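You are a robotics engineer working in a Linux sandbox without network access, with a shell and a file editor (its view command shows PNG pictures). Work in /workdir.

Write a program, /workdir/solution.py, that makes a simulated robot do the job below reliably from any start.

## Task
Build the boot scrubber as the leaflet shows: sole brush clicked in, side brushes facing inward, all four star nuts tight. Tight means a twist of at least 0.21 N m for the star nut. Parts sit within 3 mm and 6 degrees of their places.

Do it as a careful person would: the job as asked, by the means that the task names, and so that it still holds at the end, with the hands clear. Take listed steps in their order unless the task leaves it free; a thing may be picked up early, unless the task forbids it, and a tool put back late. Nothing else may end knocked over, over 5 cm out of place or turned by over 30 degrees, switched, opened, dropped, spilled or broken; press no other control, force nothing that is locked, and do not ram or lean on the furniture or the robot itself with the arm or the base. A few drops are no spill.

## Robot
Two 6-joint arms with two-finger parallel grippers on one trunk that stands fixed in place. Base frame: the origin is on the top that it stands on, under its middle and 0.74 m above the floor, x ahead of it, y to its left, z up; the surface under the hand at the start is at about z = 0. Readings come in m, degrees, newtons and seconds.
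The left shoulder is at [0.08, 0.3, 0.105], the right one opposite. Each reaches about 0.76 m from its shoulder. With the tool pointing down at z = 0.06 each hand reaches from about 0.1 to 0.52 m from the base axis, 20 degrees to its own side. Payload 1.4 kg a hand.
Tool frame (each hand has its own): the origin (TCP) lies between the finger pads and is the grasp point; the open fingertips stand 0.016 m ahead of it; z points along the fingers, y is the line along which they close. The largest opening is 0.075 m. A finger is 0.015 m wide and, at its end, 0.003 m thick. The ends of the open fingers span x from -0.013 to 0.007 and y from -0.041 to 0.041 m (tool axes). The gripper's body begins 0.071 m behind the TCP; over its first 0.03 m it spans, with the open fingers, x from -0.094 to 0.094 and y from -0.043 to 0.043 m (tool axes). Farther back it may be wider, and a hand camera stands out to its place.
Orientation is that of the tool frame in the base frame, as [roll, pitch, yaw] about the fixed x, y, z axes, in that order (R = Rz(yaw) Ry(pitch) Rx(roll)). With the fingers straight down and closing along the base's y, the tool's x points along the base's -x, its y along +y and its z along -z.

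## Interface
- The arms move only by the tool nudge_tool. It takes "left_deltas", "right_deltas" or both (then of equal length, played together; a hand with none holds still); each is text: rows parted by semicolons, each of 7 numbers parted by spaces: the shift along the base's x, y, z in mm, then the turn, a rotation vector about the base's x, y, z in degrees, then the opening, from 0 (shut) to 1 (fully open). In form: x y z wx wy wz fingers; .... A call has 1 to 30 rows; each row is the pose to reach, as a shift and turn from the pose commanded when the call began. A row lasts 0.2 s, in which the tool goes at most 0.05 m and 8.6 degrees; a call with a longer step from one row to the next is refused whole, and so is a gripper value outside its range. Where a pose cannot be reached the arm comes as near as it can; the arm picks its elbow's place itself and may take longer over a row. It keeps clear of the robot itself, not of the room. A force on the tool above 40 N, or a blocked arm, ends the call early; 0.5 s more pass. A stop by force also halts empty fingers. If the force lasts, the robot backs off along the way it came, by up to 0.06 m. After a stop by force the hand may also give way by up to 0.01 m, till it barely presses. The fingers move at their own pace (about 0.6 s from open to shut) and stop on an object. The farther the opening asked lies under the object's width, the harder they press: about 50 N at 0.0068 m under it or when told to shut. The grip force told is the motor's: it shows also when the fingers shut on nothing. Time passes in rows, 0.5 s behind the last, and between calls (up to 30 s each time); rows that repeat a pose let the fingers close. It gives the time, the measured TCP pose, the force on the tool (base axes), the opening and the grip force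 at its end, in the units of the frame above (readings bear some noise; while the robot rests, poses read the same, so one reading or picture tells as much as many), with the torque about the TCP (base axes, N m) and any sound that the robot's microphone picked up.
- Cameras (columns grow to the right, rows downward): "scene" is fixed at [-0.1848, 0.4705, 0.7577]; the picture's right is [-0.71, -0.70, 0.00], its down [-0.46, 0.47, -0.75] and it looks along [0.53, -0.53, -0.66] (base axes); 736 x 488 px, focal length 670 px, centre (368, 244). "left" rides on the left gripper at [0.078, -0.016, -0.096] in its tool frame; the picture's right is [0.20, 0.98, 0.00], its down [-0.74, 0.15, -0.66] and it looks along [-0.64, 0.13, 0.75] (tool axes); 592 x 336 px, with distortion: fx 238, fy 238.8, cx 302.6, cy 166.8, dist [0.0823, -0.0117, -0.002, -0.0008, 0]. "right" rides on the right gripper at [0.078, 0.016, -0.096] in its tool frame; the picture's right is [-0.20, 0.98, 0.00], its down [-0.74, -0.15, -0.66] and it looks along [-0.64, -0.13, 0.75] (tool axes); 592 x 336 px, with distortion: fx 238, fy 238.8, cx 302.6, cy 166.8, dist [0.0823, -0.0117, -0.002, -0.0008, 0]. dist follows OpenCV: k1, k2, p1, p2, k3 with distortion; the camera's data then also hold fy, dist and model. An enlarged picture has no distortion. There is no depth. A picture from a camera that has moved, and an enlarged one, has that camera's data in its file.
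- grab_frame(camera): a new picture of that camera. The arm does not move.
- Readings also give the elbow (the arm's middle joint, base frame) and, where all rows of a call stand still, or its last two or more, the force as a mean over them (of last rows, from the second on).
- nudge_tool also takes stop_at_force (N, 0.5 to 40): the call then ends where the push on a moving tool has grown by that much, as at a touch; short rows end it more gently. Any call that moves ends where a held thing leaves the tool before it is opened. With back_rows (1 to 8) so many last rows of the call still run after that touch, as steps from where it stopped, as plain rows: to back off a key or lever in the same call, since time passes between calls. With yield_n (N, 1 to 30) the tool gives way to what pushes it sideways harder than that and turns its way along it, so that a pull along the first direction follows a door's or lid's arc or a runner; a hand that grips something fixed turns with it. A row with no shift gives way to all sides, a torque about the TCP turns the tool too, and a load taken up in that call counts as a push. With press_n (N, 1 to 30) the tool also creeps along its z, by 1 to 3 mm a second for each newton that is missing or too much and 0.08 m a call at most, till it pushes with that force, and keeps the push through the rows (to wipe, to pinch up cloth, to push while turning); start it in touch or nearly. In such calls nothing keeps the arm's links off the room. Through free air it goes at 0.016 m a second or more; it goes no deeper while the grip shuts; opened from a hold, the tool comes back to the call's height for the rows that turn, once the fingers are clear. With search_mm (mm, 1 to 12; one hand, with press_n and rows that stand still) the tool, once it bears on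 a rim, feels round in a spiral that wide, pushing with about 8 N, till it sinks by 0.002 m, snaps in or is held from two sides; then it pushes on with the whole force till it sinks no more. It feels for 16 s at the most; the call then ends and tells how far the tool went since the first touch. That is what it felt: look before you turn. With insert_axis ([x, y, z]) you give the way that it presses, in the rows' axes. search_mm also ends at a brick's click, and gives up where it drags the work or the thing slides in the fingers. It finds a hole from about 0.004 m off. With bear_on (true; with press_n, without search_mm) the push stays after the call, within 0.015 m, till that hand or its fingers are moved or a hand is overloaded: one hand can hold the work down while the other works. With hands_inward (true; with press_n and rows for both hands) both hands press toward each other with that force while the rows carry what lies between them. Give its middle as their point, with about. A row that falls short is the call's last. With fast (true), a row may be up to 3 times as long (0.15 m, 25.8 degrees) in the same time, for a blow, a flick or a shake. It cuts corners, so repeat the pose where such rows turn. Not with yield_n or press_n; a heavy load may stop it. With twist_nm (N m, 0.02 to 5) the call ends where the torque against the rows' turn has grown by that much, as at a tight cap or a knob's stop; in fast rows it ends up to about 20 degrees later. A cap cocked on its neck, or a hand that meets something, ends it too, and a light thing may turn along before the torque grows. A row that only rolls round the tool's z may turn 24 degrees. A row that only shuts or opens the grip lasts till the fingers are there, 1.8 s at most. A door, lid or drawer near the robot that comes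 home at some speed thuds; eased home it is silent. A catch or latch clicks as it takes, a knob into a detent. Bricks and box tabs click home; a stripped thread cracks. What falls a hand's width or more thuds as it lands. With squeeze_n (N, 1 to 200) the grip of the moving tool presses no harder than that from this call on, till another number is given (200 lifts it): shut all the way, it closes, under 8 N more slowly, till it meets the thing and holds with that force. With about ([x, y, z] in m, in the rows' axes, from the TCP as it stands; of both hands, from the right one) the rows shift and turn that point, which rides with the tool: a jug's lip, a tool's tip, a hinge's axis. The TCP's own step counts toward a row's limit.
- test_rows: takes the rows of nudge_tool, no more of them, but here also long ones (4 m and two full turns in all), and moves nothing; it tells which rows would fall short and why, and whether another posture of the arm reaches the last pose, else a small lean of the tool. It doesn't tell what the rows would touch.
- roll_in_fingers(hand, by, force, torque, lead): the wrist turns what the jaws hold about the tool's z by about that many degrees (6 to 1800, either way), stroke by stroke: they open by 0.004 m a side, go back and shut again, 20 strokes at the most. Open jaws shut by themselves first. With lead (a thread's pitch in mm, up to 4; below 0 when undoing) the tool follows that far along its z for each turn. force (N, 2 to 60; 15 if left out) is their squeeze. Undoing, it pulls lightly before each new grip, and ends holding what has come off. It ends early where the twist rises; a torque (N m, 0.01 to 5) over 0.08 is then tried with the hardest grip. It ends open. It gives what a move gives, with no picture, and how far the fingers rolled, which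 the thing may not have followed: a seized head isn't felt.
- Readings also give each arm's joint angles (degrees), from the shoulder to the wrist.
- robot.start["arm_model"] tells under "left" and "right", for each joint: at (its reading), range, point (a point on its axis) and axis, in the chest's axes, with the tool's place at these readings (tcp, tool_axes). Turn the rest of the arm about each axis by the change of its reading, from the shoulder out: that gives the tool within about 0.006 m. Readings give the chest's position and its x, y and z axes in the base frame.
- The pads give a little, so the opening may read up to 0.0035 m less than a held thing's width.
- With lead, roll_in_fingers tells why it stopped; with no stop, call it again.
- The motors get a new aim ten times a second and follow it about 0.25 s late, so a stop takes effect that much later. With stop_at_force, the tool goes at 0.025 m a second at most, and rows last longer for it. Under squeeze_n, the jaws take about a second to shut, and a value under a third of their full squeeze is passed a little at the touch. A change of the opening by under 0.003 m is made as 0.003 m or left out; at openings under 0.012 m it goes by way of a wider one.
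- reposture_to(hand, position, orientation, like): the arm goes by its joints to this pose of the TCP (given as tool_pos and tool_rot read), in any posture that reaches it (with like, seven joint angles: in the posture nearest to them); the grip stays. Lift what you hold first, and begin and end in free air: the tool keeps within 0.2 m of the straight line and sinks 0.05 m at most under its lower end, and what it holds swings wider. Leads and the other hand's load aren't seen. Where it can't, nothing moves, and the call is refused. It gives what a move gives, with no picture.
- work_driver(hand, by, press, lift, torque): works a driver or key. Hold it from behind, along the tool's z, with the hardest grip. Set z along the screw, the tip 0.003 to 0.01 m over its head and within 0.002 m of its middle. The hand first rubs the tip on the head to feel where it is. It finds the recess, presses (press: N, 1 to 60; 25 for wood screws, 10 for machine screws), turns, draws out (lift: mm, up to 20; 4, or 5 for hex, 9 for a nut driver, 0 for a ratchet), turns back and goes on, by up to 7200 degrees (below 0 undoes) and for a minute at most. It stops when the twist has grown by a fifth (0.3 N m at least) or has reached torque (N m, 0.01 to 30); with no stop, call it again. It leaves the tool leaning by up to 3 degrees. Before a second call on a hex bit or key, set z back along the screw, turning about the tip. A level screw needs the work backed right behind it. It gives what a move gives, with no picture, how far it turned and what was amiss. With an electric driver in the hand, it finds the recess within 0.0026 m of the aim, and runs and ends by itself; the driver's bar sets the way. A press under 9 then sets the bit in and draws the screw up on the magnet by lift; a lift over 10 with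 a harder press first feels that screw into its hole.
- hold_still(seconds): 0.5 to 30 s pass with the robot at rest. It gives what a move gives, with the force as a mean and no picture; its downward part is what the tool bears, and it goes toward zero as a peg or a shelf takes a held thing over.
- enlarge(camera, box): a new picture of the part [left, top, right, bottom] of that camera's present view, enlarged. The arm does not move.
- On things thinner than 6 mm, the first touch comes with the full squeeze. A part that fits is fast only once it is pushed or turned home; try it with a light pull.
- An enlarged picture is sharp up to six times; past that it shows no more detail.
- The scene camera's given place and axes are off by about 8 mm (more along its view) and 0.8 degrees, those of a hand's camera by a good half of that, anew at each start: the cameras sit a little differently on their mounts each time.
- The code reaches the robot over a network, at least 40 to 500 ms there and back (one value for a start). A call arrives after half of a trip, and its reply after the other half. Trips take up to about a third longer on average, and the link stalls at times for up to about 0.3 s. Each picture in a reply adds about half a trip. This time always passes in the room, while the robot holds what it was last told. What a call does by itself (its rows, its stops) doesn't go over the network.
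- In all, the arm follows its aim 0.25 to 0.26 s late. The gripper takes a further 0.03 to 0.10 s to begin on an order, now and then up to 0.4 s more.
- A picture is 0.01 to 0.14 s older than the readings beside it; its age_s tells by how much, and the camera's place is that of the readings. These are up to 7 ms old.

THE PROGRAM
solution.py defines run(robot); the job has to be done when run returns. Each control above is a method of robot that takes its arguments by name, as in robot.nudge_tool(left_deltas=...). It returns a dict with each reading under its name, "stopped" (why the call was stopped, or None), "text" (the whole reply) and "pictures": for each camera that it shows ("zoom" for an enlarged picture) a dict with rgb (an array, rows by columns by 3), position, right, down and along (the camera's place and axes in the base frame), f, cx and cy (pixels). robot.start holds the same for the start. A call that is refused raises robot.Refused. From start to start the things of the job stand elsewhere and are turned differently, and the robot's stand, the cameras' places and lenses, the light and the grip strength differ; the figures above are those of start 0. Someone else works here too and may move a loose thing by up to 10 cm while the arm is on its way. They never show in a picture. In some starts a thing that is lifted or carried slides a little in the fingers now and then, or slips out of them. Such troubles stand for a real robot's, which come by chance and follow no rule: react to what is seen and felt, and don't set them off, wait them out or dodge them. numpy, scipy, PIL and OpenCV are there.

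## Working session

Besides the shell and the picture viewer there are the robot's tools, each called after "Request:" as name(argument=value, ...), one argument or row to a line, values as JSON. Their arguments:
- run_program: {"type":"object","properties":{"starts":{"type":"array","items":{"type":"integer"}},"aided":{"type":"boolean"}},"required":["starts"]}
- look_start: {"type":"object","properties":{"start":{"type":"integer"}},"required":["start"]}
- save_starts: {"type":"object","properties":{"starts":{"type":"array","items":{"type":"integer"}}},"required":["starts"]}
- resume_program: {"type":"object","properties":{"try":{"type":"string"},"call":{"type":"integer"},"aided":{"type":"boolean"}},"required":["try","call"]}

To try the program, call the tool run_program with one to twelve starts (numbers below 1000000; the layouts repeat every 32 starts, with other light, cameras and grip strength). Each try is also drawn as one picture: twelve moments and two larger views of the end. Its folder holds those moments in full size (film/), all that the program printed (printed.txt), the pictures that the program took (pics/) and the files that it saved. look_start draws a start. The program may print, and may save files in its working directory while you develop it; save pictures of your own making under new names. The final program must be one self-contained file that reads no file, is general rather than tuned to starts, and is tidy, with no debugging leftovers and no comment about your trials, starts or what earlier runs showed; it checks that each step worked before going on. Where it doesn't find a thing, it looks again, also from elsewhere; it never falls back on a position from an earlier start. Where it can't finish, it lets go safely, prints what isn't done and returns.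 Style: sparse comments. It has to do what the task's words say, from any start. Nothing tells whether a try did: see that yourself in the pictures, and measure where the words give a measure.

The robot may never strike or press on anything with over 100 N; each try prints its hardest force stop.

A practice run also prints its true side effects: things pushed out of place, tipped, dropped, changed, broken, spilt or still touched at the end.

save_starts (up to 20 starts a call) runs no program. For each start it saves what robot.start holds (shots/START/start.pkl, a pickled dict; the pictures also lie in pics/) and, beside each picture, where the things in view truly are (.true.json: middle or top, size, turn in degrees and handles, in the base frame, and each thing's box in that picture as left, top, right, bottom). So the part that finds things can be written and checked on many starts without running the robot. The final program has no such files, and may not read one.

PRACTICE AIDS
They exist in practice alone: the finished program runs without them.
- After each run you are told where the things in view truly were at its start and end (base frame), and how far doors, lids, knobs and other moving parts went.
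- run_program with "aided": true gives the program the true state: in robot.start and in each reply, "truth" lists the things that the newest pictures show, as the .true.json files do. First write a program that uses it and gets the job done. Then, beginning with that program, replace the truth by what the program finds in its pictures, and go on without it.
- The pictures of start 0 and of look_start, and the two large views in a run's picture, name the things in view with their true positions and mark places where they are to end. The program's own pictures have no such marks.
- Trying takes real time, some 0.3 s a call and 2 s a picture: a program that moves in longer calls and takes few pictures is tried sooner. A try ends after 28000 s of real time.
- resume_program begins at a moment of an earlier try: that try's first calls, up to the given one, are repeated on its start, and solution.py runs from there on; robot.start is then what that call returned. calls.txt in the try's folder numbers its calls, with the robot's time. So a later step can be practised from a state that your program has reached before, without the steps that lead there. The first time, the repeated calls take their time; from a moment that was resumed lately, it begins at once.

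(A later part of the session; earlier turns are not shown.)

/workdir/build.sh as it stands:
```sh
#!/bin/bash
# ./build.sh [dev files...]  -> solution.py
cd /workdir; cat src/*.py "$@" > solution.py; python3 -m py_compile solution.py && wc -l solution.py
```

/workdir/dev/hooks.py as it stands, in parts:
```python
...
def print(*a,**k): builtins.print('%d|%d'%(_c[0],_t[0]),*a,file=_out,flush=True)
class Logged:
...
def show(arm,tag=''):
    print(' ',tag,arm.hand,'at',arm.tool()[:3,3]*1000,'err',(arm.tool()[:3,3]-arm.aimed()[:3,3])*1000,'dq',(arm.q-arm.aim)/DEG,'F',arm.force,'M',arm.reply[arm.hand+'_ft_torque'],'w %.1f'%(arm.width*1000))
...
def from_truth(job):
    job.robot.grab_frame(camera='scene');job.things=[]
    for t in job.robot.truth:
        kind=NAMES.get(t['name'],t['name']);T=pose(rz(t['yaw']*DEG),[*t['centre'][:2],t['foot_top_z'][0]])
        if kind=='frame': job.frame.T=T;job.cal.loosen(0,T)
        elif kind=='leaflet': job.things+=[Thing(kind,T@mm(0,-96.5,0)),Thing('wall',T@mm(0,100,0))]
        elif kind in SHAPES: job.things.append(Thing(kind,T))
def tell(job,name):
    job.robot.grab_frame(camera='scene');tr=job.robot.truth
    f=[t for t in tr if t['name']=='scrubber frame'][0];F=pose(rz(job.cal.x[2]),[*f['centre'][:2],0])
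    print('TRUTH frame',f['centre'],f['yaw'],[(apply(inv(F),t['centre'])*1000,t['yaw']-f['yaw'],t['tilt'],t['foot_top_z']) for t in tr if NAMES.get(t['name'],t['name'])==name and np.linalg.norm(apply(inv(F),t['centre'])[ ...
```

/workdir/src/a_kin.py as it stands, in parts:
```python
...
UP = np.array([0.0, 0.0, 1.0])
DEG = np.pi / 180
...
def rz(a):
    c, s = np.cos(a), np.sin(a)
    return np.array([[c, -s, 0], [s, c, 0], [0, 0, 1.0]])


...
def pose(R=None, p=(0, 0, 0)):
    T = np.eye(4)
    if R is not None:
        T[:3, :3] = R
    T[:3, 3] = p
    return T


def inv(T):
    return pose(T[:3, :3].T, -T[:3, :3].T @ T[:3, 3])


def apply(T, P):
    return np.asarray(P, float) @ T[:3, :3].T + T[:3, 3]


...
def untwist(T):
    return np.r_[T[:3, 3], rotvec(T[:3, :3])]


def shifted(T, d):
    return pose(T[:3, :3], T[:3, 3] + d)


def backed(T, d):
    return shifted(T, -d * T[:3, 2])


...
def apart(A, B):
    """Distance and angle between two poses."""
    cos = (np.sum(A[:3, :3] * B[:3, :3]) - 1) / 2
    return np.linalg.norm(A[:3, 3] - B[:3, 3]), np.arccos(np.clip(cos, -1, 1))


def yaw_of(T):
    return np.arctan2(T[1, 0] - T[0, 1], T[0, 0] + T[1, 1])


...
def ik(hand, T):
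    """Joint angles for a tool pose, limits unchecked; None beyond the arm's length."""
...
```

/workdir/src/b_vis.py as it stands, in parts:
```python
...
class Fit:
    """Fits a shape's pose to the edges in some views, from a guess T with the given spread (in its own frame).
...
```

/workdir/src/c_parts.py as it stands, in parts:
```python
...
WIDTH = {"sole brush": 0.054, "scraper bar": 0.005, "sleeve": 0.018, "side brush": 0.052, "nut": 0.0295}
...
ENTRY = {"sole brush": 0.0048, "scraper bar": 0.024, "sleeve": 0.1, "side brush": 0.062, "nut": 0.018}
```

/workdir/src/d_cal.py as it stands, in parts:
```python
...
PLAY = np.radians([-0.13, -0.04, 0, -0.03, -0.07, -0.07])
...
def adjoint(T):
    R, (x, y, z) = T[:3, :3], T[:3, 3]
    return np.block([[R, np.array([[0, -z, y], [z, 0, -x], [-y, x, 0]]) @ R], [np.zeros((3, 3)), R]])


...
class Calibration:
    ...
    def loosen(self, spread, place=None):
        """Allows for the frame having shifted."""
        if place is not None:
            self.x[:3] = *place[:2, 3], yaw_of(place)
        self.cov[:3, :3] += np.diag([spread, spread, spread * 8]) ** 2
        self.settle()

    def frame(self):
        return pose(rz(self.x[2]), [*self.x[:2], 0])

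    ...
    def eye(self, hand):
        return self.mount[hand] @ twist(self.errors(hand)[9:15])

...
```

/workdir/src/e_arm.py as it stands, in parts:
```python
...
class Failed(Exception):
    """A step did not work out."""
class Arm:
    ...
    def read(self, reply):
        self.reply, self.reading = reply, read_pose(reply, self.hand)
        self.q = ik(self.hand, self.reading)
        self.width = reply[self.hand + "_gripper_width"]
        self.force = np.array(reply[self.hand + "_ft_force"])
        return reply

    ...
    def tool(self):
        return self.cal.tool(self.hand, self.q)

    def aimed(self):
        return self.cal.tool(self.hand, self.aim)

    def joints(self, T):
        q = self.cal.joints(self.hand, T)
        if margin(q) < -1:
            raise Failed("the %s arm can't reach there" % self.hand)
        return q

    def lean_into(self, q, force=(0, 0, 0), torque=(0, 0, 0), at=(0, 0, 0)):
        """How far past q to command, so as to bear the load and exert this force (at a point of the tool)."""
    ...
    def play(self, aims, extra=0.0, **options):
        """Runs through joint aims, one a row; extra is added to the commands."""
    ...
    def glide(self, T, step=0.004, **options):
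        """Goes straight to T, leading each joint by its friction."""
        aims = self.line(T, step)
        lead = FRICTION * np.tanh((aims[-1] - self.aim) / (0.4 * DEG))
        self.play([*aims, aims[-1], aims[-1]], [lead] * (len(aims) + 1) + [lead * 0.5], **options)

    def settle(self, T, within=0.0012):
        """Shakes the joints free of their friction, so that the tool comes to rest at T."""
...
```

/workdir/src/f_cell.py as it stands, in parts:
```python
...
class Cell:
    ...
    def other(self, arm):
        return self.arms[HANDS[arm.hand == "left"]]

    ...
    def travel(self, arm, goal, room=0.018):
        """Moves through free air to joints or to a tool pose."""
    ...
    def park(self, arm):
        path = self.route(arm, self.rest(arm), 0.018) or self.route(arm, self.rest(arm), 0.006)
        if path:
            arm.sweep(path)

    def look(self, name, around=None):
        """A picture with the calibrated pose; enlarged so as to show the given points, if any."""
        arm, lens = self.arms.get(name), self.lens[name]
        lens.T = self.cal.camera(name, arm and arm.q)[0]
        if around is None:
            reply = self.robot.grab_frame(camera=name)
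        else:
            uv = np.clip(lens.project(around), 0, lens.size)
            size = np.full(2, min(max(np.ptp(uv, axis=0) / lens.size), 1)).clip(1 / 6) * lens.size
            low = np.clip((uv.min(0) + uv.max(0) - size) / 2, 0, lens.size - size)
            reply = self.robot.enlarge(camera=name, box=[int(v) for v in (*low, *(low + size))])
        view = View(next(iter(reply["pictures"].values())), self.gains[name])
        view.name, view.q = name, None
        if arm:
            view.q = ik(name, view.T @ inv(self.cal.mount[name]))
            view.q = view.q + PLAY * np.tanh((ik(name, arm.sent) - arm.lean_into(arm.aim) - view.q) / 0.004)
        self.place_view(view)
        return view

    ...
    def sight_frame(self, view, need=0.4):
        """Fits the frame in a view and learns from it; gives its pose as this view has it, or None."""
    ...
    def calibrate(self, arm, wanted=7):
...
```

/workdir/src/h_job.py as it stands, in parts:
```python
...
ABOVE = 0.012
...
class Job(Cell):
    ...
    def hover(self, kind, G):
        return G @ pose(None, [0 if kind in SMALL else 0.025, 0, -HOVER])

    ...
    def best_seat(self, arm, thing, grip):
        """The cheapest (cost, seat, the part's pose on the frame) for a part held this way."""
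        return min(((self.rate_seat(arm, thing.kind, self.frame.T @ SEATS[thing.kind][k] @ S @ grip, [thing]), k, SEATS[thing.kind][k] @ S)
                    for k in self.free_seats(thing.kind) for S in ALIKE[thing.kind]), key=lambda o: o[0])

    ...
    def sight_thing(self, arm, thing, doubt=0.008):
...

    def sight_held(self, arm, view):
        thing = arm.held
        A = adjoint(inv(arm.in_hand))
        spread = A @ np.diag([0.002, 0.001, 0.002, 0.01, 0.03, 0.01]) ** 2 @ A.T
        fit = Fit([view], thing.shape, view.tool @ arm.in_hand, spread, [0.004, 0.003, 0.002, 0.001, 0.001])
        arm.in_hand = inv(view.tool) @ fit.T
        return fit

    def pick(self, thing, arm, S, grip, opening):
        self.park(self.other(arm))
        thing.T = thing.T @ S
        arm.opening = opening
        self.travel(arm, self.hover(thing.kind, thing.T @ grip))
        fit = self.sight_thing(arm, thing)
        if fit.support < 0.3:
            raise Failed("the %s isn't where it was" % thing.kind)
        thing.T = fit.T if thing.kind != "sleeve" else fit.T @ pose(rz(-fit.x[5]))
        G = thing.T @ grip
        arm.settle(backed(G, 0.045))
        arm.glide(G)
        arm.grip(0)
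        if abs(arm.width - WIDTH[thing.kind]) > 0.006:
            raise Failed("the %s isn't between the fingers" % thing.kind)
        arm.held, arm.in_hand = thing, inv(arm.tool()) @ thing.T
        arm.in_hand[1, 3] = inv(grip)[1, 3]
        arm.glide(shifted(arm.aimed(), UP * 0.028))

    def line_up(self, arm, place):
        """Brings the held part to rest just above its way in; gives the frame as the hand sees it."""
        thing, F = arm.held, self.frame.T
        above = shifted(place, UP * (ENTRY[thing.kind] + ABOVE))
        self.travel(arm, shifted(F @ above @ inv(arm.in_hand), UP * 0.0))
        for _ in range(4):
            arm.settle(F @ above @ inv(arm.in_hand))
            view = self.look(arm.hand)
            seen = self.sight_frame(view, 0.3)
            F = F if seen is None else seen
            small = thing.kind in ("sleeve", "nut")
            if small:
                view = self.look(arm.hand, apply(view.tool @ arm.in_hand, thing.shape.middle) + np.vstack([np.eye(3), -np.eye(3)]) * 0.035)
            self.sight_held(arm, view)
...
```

```bash
cd /workdir && python3 - <<'E'
import re
p='src/f_cell.py';s=open(p).read()
s=s.replace("""            view.q = ik(name, view.T @ inv(self.cal.mount[name]))
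            view.q = view.q + PLAY * np.tanh((ik(name, arm.sent) - arm.lean_into(arm.aim) - view.q) / 0.004)
""","""            view.q = arm.q + PLAY * np.tanh((ik(name, arm.sent) - arm.lean_into(arm.aim) - arm.q) / 0.004)
""")
open(p,'w').write(s)
p='src/h_job.py';s=open(p).read()
s=s[:s.index("    def sight_held")]+'''    def sight_held(self, arm, view):
        thing = arm.held
        A = adjoint(inv(arm.grasped))
        spread = A @ np.diag([0.002, 0.001, 0.002, 0.01, 0.03, 0.01]) ** 2 @ A.T
        fit = Fit([view], thing.shape, view.tool @ arm.grasped, spread, [0.004, 0.003, 0.002, 0.001, 0.001],
                  start=untwist(inv(arm.grasped) @ arm.in_hand))
        arm.in_hand = inv(view.tool) @ fit.T
        return fit

    def pick(self, thing, arm, S, grip, opening):
        self.park(self.other(arm))
        thing.T = thing.T @ S
        self.travel(arm, self.hover(thing.kind, thing.T @ grip))
        arm.grip(opening)
        fit = self.sight_thing(arm, thing)
        if fit.support < 0.3:
            raise Failed("the %s isn't where it was" % thing.kind)
        thing.T = fit.T if thing.kind != "sleeve" else fit.T @ pose(rz(-fit.x[5]))
        G = thing.T @ grip
        arm.settle(backed(G, 0.045))
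        arm.glide(G)
        arm.grip(0)
        if abs(arm.width - WIDTH[thing.kind]) > 0.006:
            raise Failed("the %s isn't between the fingers" % thing.kind)
        arm.held, arm.in_hand = thing, inv(arm.tool()) @ thing.T
        arm.in_hand[1, 3] = inv(grip)[1, 3]
        arm.grasped = arm.in_hand.copy()
        arm.glide(shifted(arm.aimed(), UP * 0.028))

    def line_up(self, arm, place):
        """Brings the held part to rest just above its way in; gives the frame as the hand sees it."""
        thing, F = arm.held, self.frame.T
        above = shifted(place, UP * (ENTRY[thing.kind] + ABOVE))
        self.travel(arm, F @ above @ inv(arm.in_hand))
        for _ in range(4):
            arm.settle(F @ above @ inv(arm.in_hand))
            view = self.look(arm.hand)
            seen = self.sight_frame(view, 0.3)
            F = F if seen is None else seen
            small = thing.kind in ("sleeve", "nut")
            if small:
                view = self.look(arm.hand, apply(view.tool @ arm.in_hand, thing.shape.middle) + np.vstack([np.eye(3), -np.eye(3)]) * 0.035)
            self.sight_held(arm, view)
            if small:
                arm.in_hand = arm.in_hand @ pose(rz(-yaw_of(inv(F @ above) @ view.tool @ arm.in_hand)))
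            d, a = apart(F @ above, view.tool @ arm.in_hand)
            if d < 0.0012 and a < 0.5 * DEG:
                break
        return F

    def let_go(self, arm, T):
        thing = arm.held
        arm.grip(WIDTH[thing.kind] + 0.012)
        thing.T, arm.held = T, None
        arm.glide(backed(arm.aimed(), 0.035), 0.008)
'''
open(p,'w').write(s)
E
cat > dev/y1.py <<'E'
def push(arm,T,force,rows=8):
    q=arm.joints(T)
    arm.play([q]*(rows+2),[arm.lean_into(q,-UP*(force-4*max(0,1-(k+1)/rows)*(force>0))) for k in range(rows+2)]);show(arm,'push %g'%force)
def wiggle(arm,T,r0,r1,n=18,turn=0):
    a=np.arange(n)*np.pi/3
    Ts=[shifted(T,r*np.array([np.cos(b),np.sin(b),0])) for b,r in zip(a,np.linspace(r0,r1,n))]+[T]
    arm.play([arm.joints(X) for X in Ts]);show(arm,'wiggle')
def work(job):
    from_truth(job)
    for arm in job.arms.values(): job.park(arm)
    from_truth(job)
    job.sight_frame(job.look('scene'));job.sight_frame(job.look('scene',apply(job.frame.T,job.frame.shape.corners)*1.0))
    for arm in job.arms.values(): job.calibrate(arm);job.park(arm)
    for kind in('sole brush','scraper bar','sleeve','side brush'):
      for thing in [t for t in job.things if t.kind==kind]:
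        plan=job.plan(thing)
        if plan is None: continue
        _,arm,S,grip,opening=plan
        job.pick(thing,arm,S,grip,opening)
        _,k,place=job.best_seat(arm,thing,inv(arm.in_hand))
        for attempt in range(4):
            F=job.line_up(arm,place);G=F@place@inv(arm.in_hand);e=ENTRY[kind]
            low=shifted(G,UP*(e-.010 if e>.01 else -.004))
            arm.glide(low,.002)
            job.look(arm.hand);depth=e-(arm.tool()[2,3]-G[2,3]);print('ENTER',kind,attempt,'depth %.1f'%(depth*1000))
            if kind=='sole brush': break
            for r in((.001,.004),(.004,.007)):
                if depth>.0055: break
                wiggle(arm,low,*r);depth=e-(arm.tool()[2,3]-G[2,3]);print('WIGGLE',kind,attempt,'depth %.1f'%(depth*1000))
            if depth>.0055: break
            arm.glide(shifted(G,UP*(e+ABOVE)))
        else: raise Failed('no entry')
        if e>.01:
            for u in (.5,0):
                arm.glide(shifted(G,UP*e*u))
        for f in((5,10,14,18,22,26) if kind=='sole brush' else (5,)):
            push(arm,G,f,3)
            if arm.heard: break
        arm.heard=[]
        push(arm,G,0,3)
        job.let_go(arm,job.frame.T@place);thing.seat=k
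        job.look(arm.hand);tell(job,kind);job.cal.loosen(.0005)
E
cat >> dev/hooks.py <<'E'
def run(robot):
    import traceback
    robot=Logged(robot)
    try: work(Job(robot))
    except Exception: print(traceback.format_exc())
E
./build.sh dev/hooks.py dev/y1.py
```

```text
1278 solution.py
```

Request:
run_program(
  starts=[1,2,10,14],
  aided=true,
)

```text
start 1: the program ran to its end; ended at 653 s after 301 calls; force stops 0; side effects: none; picture: runs/016_start1/film.png
truly, at the start (base frame, m): scrubber frame middle [0.306, -0.008, 0.058], turned -179.0 degrees; side brush middle [0.32, 0.395, 0.022], turned 160.0 degrees; side brush middle [0.23, -0.283, 0.022], turned 62.0 degrees; scraper bar middle [0.495, 0.293, 0.031], turned -84.0 degrees; spacer sleeve middle [0.332, -0.168, 0.019], turned 93.0 degrees; spacer sleeve middle [0.509, -0.26, 0.028], turned -171.0 degrees; spacer sleeve middle [0.432, 0.167, 0.019], turned -88.0 degrees; spacer sleeve middle [0.13, -0.078, 0.019], turned -117.0 degrees; sole brush middle [0.226, 0.192, 0.023], turned -87.0 degrees; star nut middle [0.479, 0.149, 0.009], turned -30.0 degrees; star nut middle [0.414, -0.356, 0.009], turned -177.0 degrees; star nut middle [0.614, -0.264, 0.009], turned 161.0 degrees; star nut middle [0.554, -0.208, 0.009], turned -2.0 degrees; slotted stand middle [0.495, 0.293, 0.013], turned -84.0 degrees; long peg board middle [0.5, -0.14, 0.01], turned -90.0 degrees; leaflet middle [0.684, 0.0, 0.133], turned -90.0 degrees
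truly, at the end (base frame, m): scrubber frame middle [0.306, -0.008, 0.058], turned -179.0 degrees; side brush middle [0.224, -0.024, 0.076], turned 1.0 degrees; side brush middle [0.257, -0.256, 0.022], turned 80.0 degrees; scraper bar middle [0.303, 0.086, 0.039], turned -179.0 degrees; spacer sleeve middle [0.403, -0.083, 0.035], turned -140.0 degrees; spacer sleeve middle [0.401, 0.042, 0.035], turned -88.0 degrees; sole brush middle [0.306, -0.022, 0.039], turned -179.0 degrees; star nut middle [0.479, 0.149, 0.009], turned -30.0 degrees; star nut middle [0.414, -0.356, 0.009], turned -177.0 degrees; star nut middle [0.614, -0.264, 0.009], turned 161.0 degrees; star nut middle [0.554, -0.208, 0.009], turned -2.0 degrees; long peg board middle [0.5, -0.14, 0.01], turned -90.0 degrees

start 2: the program ran to its end; ended at 272 s after 120 calls; force stops 0; side effects: bs scraper is still touched; picture: runs/016_start2/film.png
truly, at the start (base frame, m): scrubber frame middle [0.218, 0.091, 0.058], turned 4.0 degrees; side brush middle [0.273, 0.45, 0.022], turned 124.0 degrees; side brush middle [0.198, -0.17, 0.022], turned -168.0 degrees; scraper bar middle [0.466, 0.326, 0.031], turned -92.0 degrees; spacer sleeve middle [0.357, -0.097, 0.019], turned -156.0 degrees; spacer sleeve middle [0.427, 0.177, 0.019], turned -84.0 degrees; spacer sleeve middle [0.38, -0.014, 0.019], turned -60.0 degrees; spacer sleeve middle [0.521, -0.22, 0.028], turned -109.0 degrees; sole brush middle [0.252, 0.313, 0.023], turned -79.0 degrees; star nut middle [0.478, 0.0, 0.018], turned -38.0 degrees; star nut middle [0.463, -0.295, 0.009], turned 3.0 degrees; star nut middle [0.558, 0.023, 0.009], turned 36.0 degrees; star nut middle [0.408, -0.259, 0.009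], turned 2.0 degrees; slotted stand middle [0.466, 0.326, 0.013], turned -92.0 degrees; long peg board middle [0.5, -0.04, 0.01], turned -90.0 degrees; leaflet middle [0.701, 0.198, 0.133], turned -90.0 degrees
truly, at the end (base frame, m): scrubber frame middle [0.218, 0.091, 0.058], turned 4.0 degrees; side brush middle [0.273, 0.45, 0.022], turned 124.0 degrees; side brush middle [0.198, -0.17, 0.022], turned -168.0 degrees; scraper bar middle [0.23, -0.002, 0.067], turned -176.0 degrees; spacer sleeve middle [0.357, -0.097, 0.019], turned -156.0 degrees; spacer sleeve middle [0.427, 0.177, 0.019], turned -84.0 degrees; spacer sleeve middle [0.38, -0.014, 0.019], turned -60.0 degrees; spacer sleeve middle [0.521, -0.22, 0.028], turned -109.0 degrees; sole brush middle [0.217, 0.106, 0.039], turned -176.0 degrees; star nut middle [0.478, 0.0, 0.018], turned -38.0 degrees; star nut middle [0.463, -0.295, 0.009], turned 3.0 degrees; star nut middle [0.558, 0.023, 0.009], turned 36.0 degrees; star nut middle [0.408, -0.259, 0.009], turned 2.0 degrees; long peg board middle [0.5, -0.04, 0.01], turned -90.0 degrees; slotted stand middle [0.465, 0.326, 0.013], turned -90.0 degrees

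start 10: the program ran to its end; ended at 467 s after 229 calls; force stops 0; side effects: none; picture: runs/016_start10/film.png
truly, at the start (base frame, m): scrubber frame middle [0.322, 0.05, 0.058], turned -90.0 degrees; side brush middle [0.211, 0.436, 0.022], turned -173.0 degrees; side brush middle [0.289, -0.2, 0.022], turned -90.0 degrees; scraper bar middle [0.479, 0.365, 0.031], turned -77.0 degrees; spacer sleeve middle [0.154, -0.025, 0.019], turned -145.0 degrees; spacer sleeve middle [0.334, -0.134, 0.019], turned 8.0 degrees; spacer sleeve middle [0.478, 0.231, 0.019], turned 173.0 degrees; spacer sleeve middle [0.467, 0.145, 0.019], turned 57.0 degrees; sole brush middle [0.274, 0.248, 0.023], turned -94.0 degrees; star nut middle [0.399, 0.247, 0.009], turned -158.0 degrees; star nut middle [0.563, -0.314, 0.009], turned 163.0 degrees; star nut middle [0.504, -0.191, 0.018], turned -90.0 degrees; star nut middle [0.44, -0.349, 0.009], turned 56.0 degrees; slotted stand middle [0.479, 0.365, 0.013], turned -77.0 degrees; long peg board middle [0.5, -0.09, 0.01], turned -90.0 degrees; leaflet middle [0.686, 0.101, 0.133], turned -89.0 degrees
truly, at the end (base frame, m): scrubber frame middle [0.323, 0.05, 0.058], turned -90.0 degrees; side brush middle [0.337, -0.032, 0.073], turned 90.0 degrees; side brush middle [0.338, 0.131, 0.076], turned -90.0 degrees; scraper bar middle [0.229, 0.05, 0.039], turned -90.0 degrees; spacer sleeve middle [0.399, 0.147, 0.035], turned -131.0 degrees; spacer sleeve middle [0.275, 0.147, 0.035], turned 92.0 degrees; sole brush middle [0.337, 0.05, 0.039], turned -90.0 degrees; star nut middle [0.399, 0.247, 0.009], turned -158.0 degrees; star nut middle [0.563, -0.314, 0.009], turned 163.0 degrees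; star nut middle [0.504, -0.191, 0.018], turned -90.0 degrees; slotted stand middle [0.478, 0.365, 0.013], turned -77.0 degrees; long peg board middle [0.5, -0.09, 0.01], turned -90.0 degrees; leaflet middle [0.686, 0.101, 0.133], turned -89.0 degrees

start 14: the program ran to its end; ended at 490 s after 253 calls; force stops 0; side effects: none; picture: runs/016_start14/film.png
truly, at the start (base frame, m): scrubber frame middle [0.258, 0.071, 0.058], turned 94.0 degrees; side brush middle [0.229, 0.44, 0.022], turned -95.0 degrees; side brush middle [0.238, -0.238, 0.022], turned 155.0 degrees; scraper bar middle [0.469, 0.357, 0.031], turned -91.0 degrees; spacer sleeve middle [0.402, 0.43, 0.019], turned 60.0 degrees; spacer sleeve middle [0.563, 0.426, 0.019], turned -16.0 degrees; spacer sleeve middle [0.414, 0.184, 0.019], turned 104.0 degrees; spacer sleeve middle [0.421, -0.142, 0.019], turned -28.0 degrees; sole brush middle [0.3, 0.324, 0.023], turned -108.0 degrees; star nut middle [0.537, -0.328, 0.009], turned -113.0 degrees; star nut middle [0.554, 0.215, 0.009], turned -108.0 degrees; star nut middle [0.371, -0.286, 0.009], turned -1.0 degrees; star nut middle [0.437, -0.198, 0.009], turned 0.0 degrees; slotted stand middle [0.469, 0.357, 0.013], turned -91.0 degrees; long peg board middle [0.5, -0.04, 0.01], turned -90.0 degrees; leaflet middle [0.691, 0.087, 0.133], turned -91.0 degrees
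truly, at the end (base frame, m): scrubber frame middle [0.258, 0.071, 0.058], turned 94.0 degrees; side brush middle [0.238, 0.152, 0.076], turned -86.0 degrees; side brush middle [0.249, -0.011, 0.076], turned 94.0 degrees; scraper bar middle [0.352, 0.078, 0.039], turned 93.0 degrees; spacer sleeve middle [0.188, -0.029, 0.035], turned -47.0 degrees; spacer sleeve middle [0.312, -0.022, 0.035], turned -86.0 degrees; spacer sleeve middle [0.299, 0.17, 0.035], turned 114.0 degrees; spacer sleeve middle [0.176, 0.162, 0.035], turned 30.0 degrees; sole brush middle [0.244, 0.07, 0.039], turned -87.0 degrees; star nut middle [0.537, -0.328, 0.009], turned -113.0 degrees; star nut middle [0.554, 0.215, 0.009], turned -108.0 degrees; star nut middle [0.371, -0.286, 0.009], turned -1.0 degrees; star nut middle [0.437, -0.198, 0.009], turned 0.0 degrees; long peg board middle [0.5, -0.04, 0.01], turned -90.0 degrees; slotted stand middle [0.468, 0.357, 0.013], turned -89.0 degrees
```

```bash
cd /workdir && for s in 1 2 10 14; do echo == $s; grep -E "plan|ENTER|WIGGLE|!|Failed|Error|push|TRUTH" runs/016_start$s/out.txt | cut -c1-210 | grep -v "push" ; done
```

```text
== 1
36|78 plan sole brush [226. 192.  23.] (np.float64(3.1), 'left', 'lean 10', 0.075) cpu 0.0
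56|124 ENTER sole brush 0 depth -1.0
62|134    ! heard snap
67|139 TRUTH frame [0.306, -0.008, 0.058] -179.0 [(array([ 0.24, 14.  , 39.  ]), 0.0, 0, [0.016, 0.062])]
67|139 plan scraper bar [495.  293.   31.5] (np.float64(5.6), 'left', 'lean -10', 0.029) cpu 0.0
89|194 ENTER scraper bar 0 depth 7.6
97|204 TRUTH frame [0.306, -0.008, 0.058] -179.0 [(array([  1.43, -94.04,  39.  ]), 0.0, 0, [0.016, 0.061])]
97|204 plan sleeve [ 332. -168.   19.] (np.float64(1.8), 'right', 'lean 30', 0.041999999999999996) cpu 0.7
120|255 ENTER sleeve 0 depth 10.8
128|269 TRUTH frame [0.306, -0.008, 0.058] -179.0 [(array([ 96.34, -47.36,  35.  ]), 15.0, 0, [0.016, 0.054])]
128|269 plan sleeve [ 509. -260.   28.] (np.float64(1.8), 'right', 'lean 30', 0.041999999999999996) cpu 0.3
152|322 ENTER sleeve 0 depth 9.9
160|336 TRUTH frame [0.306, -0.008, 0.058] -179.0 [(array([-96.07,  76.19,  35.  ]), 39.0, 0, [0.016, 0.054])]
160|336 plan sleeve [432. 167.  19.] (np.float64(1.8), 'left', 'lean 30', 0.041999999999999996) cpu 0.4
181|388 ENTER sleeve 0 depth -2.0
182|393 WIGGLE sleeve 0 depth -2.4
183|397 WIGGLE sleeve 0 depth -2.6
199|420 ENTER sleeve 1 depth 7.4
207|434 TRUTH frame [0.306, -0.008, 0.058] -179.0 [(array([-95.56,  76.82,  35.  ]), 39.0, 0, [0.016, 0.054]), (array([96.46, 76.19, 35.  ]), 36.0, 0, [0.016, 0.054])]
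207|434 plan sleeve [130. -78.  19.] (np.float64(1.9), 'left', 'lean 30', 0.041999999999999996) cpu 0.6
234|491 ENTER sleeve 0 depth 7.0
242|505 TRUTH frame [0.306, -0.008, 0.058] -179.0 [(array([-95.41,  77.01,  35.  ]), 39.0, 0, [0.016, 0.054]), (array([96.61, 76.  , 35.  ]), 36.0, 0, [0.016, 0.054]), (array([-96.02, -48.  ,  35.  ]), 91.0, 0,
242|505 plan side brush [320. 395.  22.] (np.float64(1.8), 'left', 'lean 20', 0.075) cpu 0.0
262|556 ENTER side brush 0 depth -8.8
263|561 WIGGLE side brush 0 depth -8.5
264|565 WIGGLE side brush 0 depth -8.9
283|611 ENTER side brush 1 depth 4.3
284|615 WIGGLE side brush 1 depth 10.0
292|627 TRUTH frame [0.306, -0.008, 0.058] -179.0 [(array([82.34, 14.12, 76.  ]), 180.0, 2, [0.053, 0.099])]
292|627 plan side brush [ 230. -283.   22.] (np.float64(2.4), 'right', 'lean 30', 0.075) cpu 0.0
301|652    ! stopped stopped in row 6 (right hand): the held thing left the tool; the commanded pose is now the measured one
    raise Failed(reply["stopped"])
<run_path>.Failed: stopped in row 6 (right hand): the held thing left the tool; the commanded pose is now the measured one
== 2
38|81 plan sole brush [252. 313.  23.] (np.float64(3.7), 'left', 'lean 0', 0.075) cpu 0.0
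52|113 ENTER sole brush 0 depth 2.3
58|124    ! heard snap
63|129 TRUTH frame [0.218, 0.091, 0.058] 4.0 [(array([ 0.22, 15.03, 39.  ]), -180.0, 0, [0.016, 0.062])]
63|129 plan scraper bar [466.  326.   31.5] (np.float64(1.7), 'left', 'lean 10', 0.029) cpu 0.0
85|184 ENTER scraper bar 0 depth 0.2
86|189 WIGGLE scraper bar 0 depth 0.4
87|194 WIGGLE scraper bar 0 depth 1.6
99|216 ENTER scraper bar 1 depth 2.0
100|220 WIGGLE scraper bar 1 depth 2.2
101|225 WIGGLE scraper bar 1 depth 2.8
109|239 ENTER scraper bar 2 depth 2.6
110|244 WIGGLE scraper bar 2 depth 2.8
111|249 WIGGLE scraper bar 2 depth 3.9
117|259 ENTER scraper bar 3 depth 3.0
118|264 WIGGLE scraper bar 3 depth 3.1
119|269 WIGGLE scraper bar 3 depth 3.9
    else: raise Failed('no entry')
<run_path>.Failed: no entry
== 10
38|76 plan sole brush [274. 248.  23.] (np.float64(2.9), 'left', 'lean 10', 0.075) cpu 0.0
58|123 ENTER sole brush 0 depth 2.0
63|131    ! heard snap
68|136 TRUTH frame [0.323, 0.05, 0.058] -90.0 [(array([ 0., 14., 39.]), 0.0, 0, [0.016, 0.062])]
68|136 plan scraper bar [479.  365.   31.5] (np.float64(1.7), 'left', 'lean 10', 0.029) cpu 0.0
82|173 ENTER scraper bar 0 depth 9.3
90|182 TRUTH frame [0.323, 0.05, 0.058] -90.0 [(array([  0.11, -94.  ,  39.  ]), 0.0, 0, [0.016, 0.061])]
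90|182 plan sleeve [154. -25.  19.] (np.float64(1.8), 'left', 'lean 30', 0.041999999999999996) cpu 1.0
110|226 ENTER sleeve 0 depth 9.7
118|239 TRUTH frame [0.322, 0.05, 0.058] -90.0 [(array([-96.99,  77.01,  35.  ]), -41.0, 0, [0.016, 0.054])]
118|239 plan sleeve [478. 231.  19.] (np.float64(1.8), 'left', 'lean 30', 0.041999999999999996) cpu 0.4
135|272 ENTER sleeve 0 depth 10.2
143|285 TRUTH frame [0.322, 0.05, 0.058] -90.0 [(array([-97.06,  76.93,  35.  ]), -41.0, 0, [0.016, 0.054]), (array([ 96.04, -46.93,  35.  ]), 220.0, 0, [0.016, 0.054])]
143|285 plan sleeve [467. 145.  19.] (np.float64(2.0), 'left', 'lean 30', 0.041999999999999996) cpu 0.6
167|337 ENTER sleeve 0 depth 7.8
175|350 TRUTH frame [0.322, 0.05, 0.058] -90.0 [(array([-96.97,  77.04,  35.  ]), -41.0, 0, [0.016, 0.054]), (array([ 95.98, -47.04,  35.  ]), 220.0, 0, [0.016, 0.054]), (array([-97.02, -46.96,  35.  ]), 182.0,
175|350 plan side brush [211. 436.  22.] (np.float64(2.1), 'left', 'lean 20', 0.075) cpu 0.0
195|400 ENTER side brush 0 depth 14.4
203|411 TRUTH frame [0.322, 0.05, 0.058] -90.0 [(array([82.  , 15.01, 73.  ]), 180.0, 3, [0.047, 0.1])]
203|411 plan side brush [ 289. -200.   22.] (np.float64(2.8), 'left', 'lean 40', 0.075) cpu 0.0
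221|454 ENTER side brush 0 depth 7.8
229|466 TRUTH frame [0.323, 0.05, 0.058] -90.0 [(array([82.  , 14.01, 73.  ]), 180.0, 3, [0.047, 0.1]), (array([-81.  ,  14.99,  76.  ]), 0.0, 1, [0.054, 0.098])]
== 14
40|82 plan sole brush [300. 324.  23.] (np.float64(2.9), 'left', 'lean 10', 0.075) cpu 0.0
54|113 ENTER sole brush 0 depth 0.9
59|121    ! heard snap
64|125 TRUTH frame [0.258, 0.071, 0.058] 94.0 [(array([-0.19, 14.03, 39.  ]), -181.0, 0, [0.016, 0.062])]
64|125 plan scraper bar [469.  357.   31.5] (np.float64(1.9), 'left', 'lean 10', 0.029) cpu 0.0
82|168 ENTER scraper bar 0 depth 6.8
90|177 TRUTH frame [0.258, 0.071, 0.058] 94.0 [(array([  1.6 , -94.25,  39.  ]), -1.0, 0, [0.016, 0.061])]
90|177 plan sleeve [402. 430.  19.] (np.float64(1.8), 'left', 'lean 30', 0.041999999999999996) cpu 0.4
110|216 ENTER sleeve 0 depth 11.3
118|228 TRUTH frame [0.258, 0.071, 0.058] 94.0 [(array([-95.56,  75.95,  35.  ]), -141.0, 0, [0.016, 0.054])]
118|228 plan sleeve [563. 426.  19.] (np.float64(1.9), 'left', 'lean 30', 0.041999999999999996) cpu 0.3
139|271 ENTER sleeve 0 depth 12.3
147|284 TRUTH frame [0.258, 0.071, 0.058] 94.0 [(array([-95.48,  76.05,  35.  ]), -141.0, 0, [0.016, 0.054]), (array([-96.16, -48.15,  35.  ]), -180.0, 0, [0.016, 0.054])]
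147|284 plan sleeve [414. 184.  19.] (np.float64(1.8), 'left', 'lean 30', 0.041999999999999996) cpu 0.6
169|320 ENTER sleeve 0 depth 8.5
177|332 TRUTH frame [0.258, 0.071, 0.058] 94.0 [(array([-95.28,  76.31,  35.  ]), -141.0, 0, [0.016, 0.054]), (array([-96.29, -47.89,  35.  ]), -180.0, 0, [0.016, 0.054]), (array([ 96.15, -47.3 ,  35.  ]), 20.0
177|332 plan sleeve [ 421. -142.   19.] (np.float64(1.8), 'right', 'lean 30', 0.041999999999999996) cpu 0.3
196|375 ENTER sleeve 0 depth 12.2
204|388 TRUTH frame [0.258, 0.071, 0.058] 94.0 [(array([-95.8 ,  75.65,  35.  ]), -141.0, 0, [0.016, 0.054]), (array([-95.96, -48.55,  35.  ]), -180.0, 0, [0.016, 0.054]), (array([ 96.47, -46.64,  35.  ]), 20.0
204|388 plan side brush [229. 440.  22.] (np.float64(1.7), 'left', 'lean 10', 0.075) cpu 0.0
220|425 ENTER side brush 0 depth 2.4
221|430 WIGGLE side brush 0 depth 9.2
229|441 TRUTH frame [0.258, 0.071, 0.058] 94.0 [(array([82.02, 15.27, 76.  ]), -180.0, 1, [0.053, 0.098])]
229|441 plan side brush [ 238. -238.   22.] (np.float64(1.9), 'right', 'lean 20', 0.075) cpu 0.0
245|479 ENTER side brush 0 depth 10.2
253|490 TRUTH frame [0.258, 0.071, 0.058] 94.0 [(array([82.03, 15.26, 76.  ]), -180.0, 1, [0.053, 0.098]), (array([-81.34,  13.75,  76.  ]), 0.0, 1, [0.054, 0.098])]
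```

View /workdir/runs/016_start14/film.png

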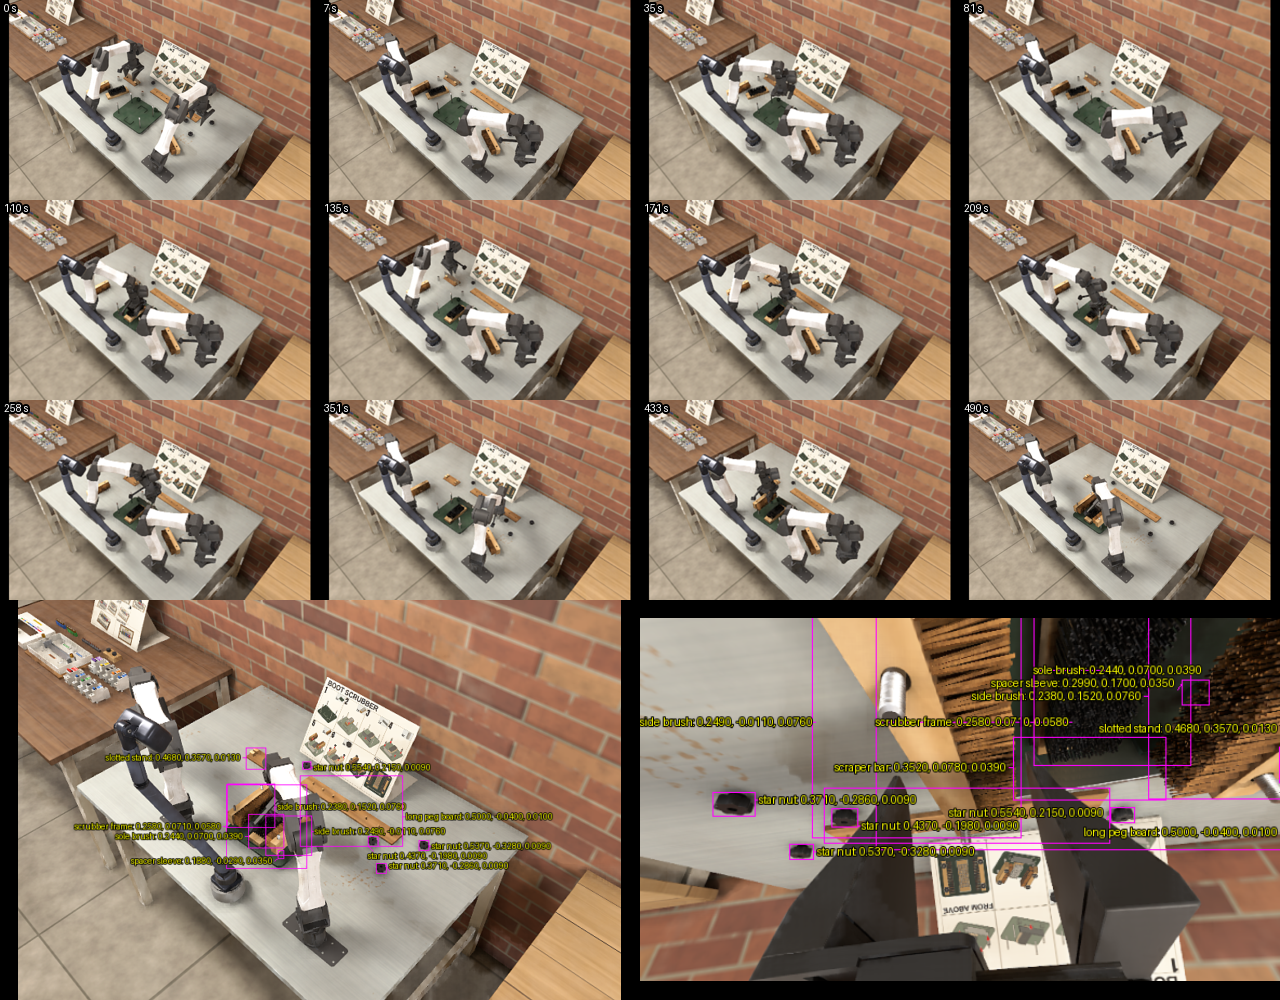

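```bash
cd /workdir
sed -n '/plan scraper/,$p' runs/016_start2/out.txt | cut -c1-200 | head -60; ls runs/016_start2/o | tail -22
```

```text
63|129 plan scraper bar [466.  326.   31.5] (np.float64(1.7), 'left', 'lean 10', 0.029) cpu 0.0
66|139   grip left at [463.32 267.81 102.75] err [-0.73 -2.19  5.  ] dq [-0.18 -0.44 -0.45  0.49 -0.33  0.4 ] F [-1.5  0.4  0. ] M [-0.05, -0.02, -0.02] w 28.5
67|139  thing scraper bar sup 0.63 210 x [-0.47  2.06 -0.04  0.01  0.01  2.47] sd [1.19 0.27 1.46]
69|146   settle left at [463.67 296.75  85.92] err [-0.51 -0.05 -1.36] dq [ 0.06  0.13  0.12  0.01 -0.16 -0.09] F [-0.5 -0.5  1.1] M [0.01, 0.04, 0.02] w 28.5
70|150   glide left at [463.92 303.85  44.8 ] err [-0.17 -0.76  1.86] dq [-0.01 -0.18 -0.15  0.3  -0.21 -0.21] F [-0.8 -0.1 -0.4] M [0.03, -0.01, 0.02] w 28.5
71|151   grip left at [463.52 304.14  44.72] err [-0.58 -0.47  1.78] dq [ 0.03 -0.17 -0.14  0.36 -0.22 -0.08] F [ 0.1 -0.8  0.4] M [0.06, 0.02, 0.0] w 4.7
72|153   glide left at [462.54 303.37  65.8 ] err [-1.56 -1.24 -5.17] dq [-0.09  0.46  0.49 -0.2  -0.19 -0.13] F [ 0.7 -1.2 -3. ] M [-0.1, -0.01, 0.01] w 4.7
76|169   settle left at [202.82  -2.79  85.77] err [-0.62 -1.01 -1.01] dq [-0.22  0.29 -0.14 -0.06  0.07  0.21] F [ 0.   1.8 -3.9] M [-0.03, 0.07, 0.01] w 4.7
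77|169  frame left sup 0.63 265 x [-0.69 -0.74 -0.03 -0.1  -0.01 -0.15] sd [0.27 0.38 0.3 ] 
77|169  held sup 0.56 88 x [ 0.57 -0.54 -0.05 -0.01 -0.    0.17] sd [1.19 0.47 1.83 0.37 0.98 0.39]
78|173   settle left at [202.69  -1.05  86.74] err [ 0.45  0.55 -0.18] dq [ 0.19  0.02  0.03  0.04 -0.16  0.02] F [ 0.4 -1.  -1.8] M [0.02, 0.08, 0.03] w 4.7
79|173  frame left sup 0.67 256 x [ 0.38 -0.66 -0.06 -0.1   0.01  0.14] sd [0.24 0.28 0.29] 
79|173  held sup 0.56 88 x [ 0.94 -0.47 -0.5   0.28 -0.23  0.21] sd [1.19 0.49 1.89 0.39 1.04 0.42]
80|177   settle left at [202.24  -1.4   86.77] err [-0.59  0.26 -0.64] dq [-0.    0.02  0.12 -0.01 -0.13 -0.09] F [-0.3 -1.6 -2. ] M [0.02, 0.11, 0.0] w 4.7
81|177  frame left sup 0.62 268 x [-0.45 -0.46 -0.02 -0.06  0.03 -0.06] sd [0.23 0.31 0.29] 
81|177  held sup 0.58 89 x [ 0.28 -0.39 -0.74  0.3  -0.38  0.26] sd [1.14 0.48 1.89 0.37 1.29 0.39]
82|180   settle left at [202.89  -2.56  86.8 ] err [ 0.07 -0.87 -0.9 ] dq [-0.03  0.09  0.1  -0.3  -0.04 -0.06] F [ 0.9 -0.4 -2.7] M [0.01, 0.03, -0.02] w 4.7
83|180  frame left sup 0.60 266 x [-0.26 -0.47 -0.04 -0.09  0.04 -0.03] sd [0.24 0.34 0.28] 
83|180  held sup 0.55 88 x [ 1.15 -0.45 -0.42  0.27 -0.35  0.22] sd [1.09 0.48 1.9  0.38 0.92 0.42]
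84|184   glide left at [203.09  -2.7   75.17] err [ 1.06 -0.87  9.78] dq [-0.04 -0.89 -1.14  1.16  0.26  0.06] F [-2.2 -1.8  4.7] M [0.1, -0.51, 0.09] w 4.7
85|184 ENTER scraper bar 0 depth 0.2
86|189   wiggle left at [203.    -2.6   74.94] err [ 0.96 -0.76  9.55] dq [-0.1  -1.15 -0.77  0.78  0.37  0.05] F [0.3 0.7 1.1] M [0.05, -0.25, -0.02] w 4.7
86|189 WIGGLE scraper bar 0 depth 0.4
87|194   wiggle left at [204.6   -2.97  73.74] err [ 2.57 -1.13  8.35] dq [-0.17 -0.61 -1.21  1.    0.94 -0.05] F [-0.7 -1.4  2.1] M [0.09, -0.39, 0.04] w 4.7
87|194 WIGGLE scraper bar 0 depth 1.6
88|196   glide left at [203.84  -1.78  85.03] err [ 1.81  0.06 -2.35] dq [-0.12  0.1   0.36 -0.57  0.8  -0.14] F [ 0.7 -0.8 -3.6] M [0.04, 0.04, 0.01] w 4.7
90|200   settle left at [201.35  -1.82  87.3 ] err [-0.87 -0.29 -0.03] dq [-0.09  0.05 -0.05  0.11 -0.12 -0.17] F [ 1.2 -1.8 -1.8] M [-0.02, 0.08, 0.02] w 4.7
91|200  frame left sup 0.64 269 x [-0.46 -0.48 -0.05 -0.06  0.04 -0.04] sd [0.23 0.31 0.29] 
91|200  held sup 0.55 88 x [ 0.53 -0.51 -0.34  0.16 -0.13  0.27] sd [1.16 0.49 1.86 0.37 0.97 0.41]
92|204   settle left at [201.99  -2.57  86.35] err [-0.32 -0.73 -0.84] dq [-0.03  0.16 -0.   -0.11 -0.13 -0.11] F [ 0.1  0.3 -2.5] M [-0.01, 0.09, -0.01] w 4.7
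93|204  frame left sup 0.66 269 x [-0.28 -0.24  0.04 -0.05  0.04  0.  ] sd [0.21 0.27 0.26] 
93|204  held sup 0.48 88 x [ 0.77 -0.51 -0.34  0.16 -0.28  0.28] sd [1.46 0.48 1.93 0.38 1.19 0.42]
94|208   settle left at [201.61  -2.27  86.44] err [-0.73 -0.56 -0.85] dq [-0.12  0.17 -0.01 -0.03 -0.05 -0.08] F [ 1.   0.3 -3. ] M [-0.02, 0.05, 0.0] w 4.7
95|208  frame left sup 0.65 272 x [-0.12 -0.37 -0.06 -0.07  0.02  0.03] sd [0.21 0.26 0.27] 
95|208  held sup 0.50 88 x [ 0.71 -0.49 -0.38  0.19 -0.25  0.28] sd [1.43 0.49 1.92 0.39 1.16 0.43]
96|212   settle left at [202.3   -1.96  86.41] err [-0.23 -0.13 -0.87] dq [ 0.01  0.11  0.07 -0.07 -0.1  -0.1 ] F [-1.3  2.1 -3.8] M [-0.04, 0.06, 0.0] w 4.7
97|212  frame left sup 0.64 272 x [ 0.53 -0.08  0.07 -0.03 -0.03  0.09] sd [0.2  0.24 0.26] 
97|212  held sup 0.51 88 x [ 0.99 -0.49 -0.19  0.12 -0.48  0.27] sd [1.05 0.48 1.9  0.37 0.9  0.4 ]
98|216   glide left at [202.13  -2.64  73.26] err [-0.91 -0.94  8.02] dq [-0.19 -0.63 -1.06  1.26 -0.01 -0.25] F [-1.6 -0.5  2.4] M [0.06, -0.35, 0.0] w 4.7
99|216 ENTER scraper bar 1 depth 2.0
100|220   wiggle left at [202.13  -2.44  73.  ] err [-0.91 -0.74  7.76] dq [-0.22 -1.18 -0.3   0.46  0.06 -0.07] F [ 0.2  0.1 -0.2] M [0.03, -0.22, 0.01] w 4.7
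100|220 WIGGLE scraper bar 1 depth 2.2
101|225   wiggle left at [203.73  -2.91  72.4 ] err [ 0.7  -1.22  7.16] dq [-0.26 -0.6  -0.92  0.87  0.55 -0.24] F [-0.9 -1.8  2.4] M [0.08, -0.3, 0.01] w 4.7
101|225 WIGGLE scraper bar 1 depth 2.8
102|227   glide left at [203.39  -1.75  86.28] err [ 0.35 -0.05 -0.97] dq [-0.24  0.01  0.17 -0.21  0.59 -0.24] F [-0.3 -1.1 -3.2] M [-0.05, 0.05, -0.02] w 4.7
104|232   settle left at [201.68  -1.97  86.03] err [-0.79 -0.31 -1.13] dq [-0.04  0.11  0.13 -0.14 -0.2   0.02] F [-0.9  1.5 -3.9] M [-0.03, 0.09, -0.01] w 4.7
105|232  frame left sup 0.65 271 x [ 0.21 -0.17 -0.01 -0.03 -0.01  0.03] sd [0.19 0.23 0.25] 
105|232  held sup 0.44 88 x [ 0.56 -0.52 -0.39  0.11 -0.62  0.29] sd [1.51 0.49 1.94 0.39 1.25 0.42]
106|236   settle left at [203.44  -1.79  86.82] err [ 0.2  -0.08 -0.61] dq [ 0.02  0.08  0.03 -0.08  0.01  0.01] F [ 0.7 -0.9 -2.9] M [0.0, 0.05, 0.01] w 4.7
107|236  frame left sup 0.64 268 x [ 0.22 -0.32 -0.01 -0.06 -0.02  0.06] sd [0.19 0.25 0.26] 
107|236  held sup 0.51 88 x [ 0.53 -0.5  -0.38  0.13 -0.59  0.28] sd [1.43 0.49 1.92 0.39 1.18 0.43]
108|239   glide left at [203.37  -2.45  72.87] err [ 0.03 -0.58  7.43] dq [ 0.01 -0.53 -1.04  1.17 -0.11  0.03] F [-0.8 -1.9  3.7] M [0.09, -0.4, 0.11] w 4.7
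109|239 ENTER scraper bar 2 depth 2.6
110|244   wiggle left at [202.89  -2.63  72.64] err [-0.45 -0.77  7.21] dq [-0.15 -0.68 -0.81  0.94  0.06 -0.1 ] F [-0.9 -0.6  1. ] M [0.08, -0.24, 0.02] w 4.7
110|244 WIGGLE scraper bar 2 depth 2.8
111|249   wiggle left at [203.61  -3.    71.55] err [ 0.27 -1.14  6.11] dq [-0.29 -0.27 -1.1   1.11  0.52 -0.37] F [-0.1 -0.6  2. ] M [0.06, -0.24, 0.0] w 4.7
111|249 WIGGLE scraper bar 2 depth 3.9
112|251   glide left at [203.66  -2.45  85.5 ] err [ 0.32 -0.58 -1.95] dq [-0.18  0.35 -0.02 -0.13  0.37 -0.24] F [ 0.2 -1.3 -2.8] M [-0.03, 0.07, -0.01] w 4.7
114|255   settle left at [202.74  -1.69  86.83] err [-0.3  -0.05 -0.56] dq [ 0.    0.07  0.04 -0.03 -0.1  -0.02] F [-0.3  0.  -3. ] M [0.01, 0.07, 0.01] w 4.7
115|255  frame left sup 0.65 267 x [-0.08 -0.42 -0.09 -0.07  0.03  0.02] sd [0.19 0.25 0.26] 
077_frame.jpg
077_held.jpg
079_frame.jpg
079_held.jpg
081_frame.jpg
081_held.jpg
083_frame.jpg
083_held.jpg
091_frame.jpg
091_held.jpg
093_frame.jpg
093_held.jpg
095_frame.jpg
095_held.jpg
097_frame.jpg
097_held.jpg
105_frame.jpg
105_held.jpg
107_frame.jpg
107_held.jpg
115_frame.jpg
115_held.jpg
```

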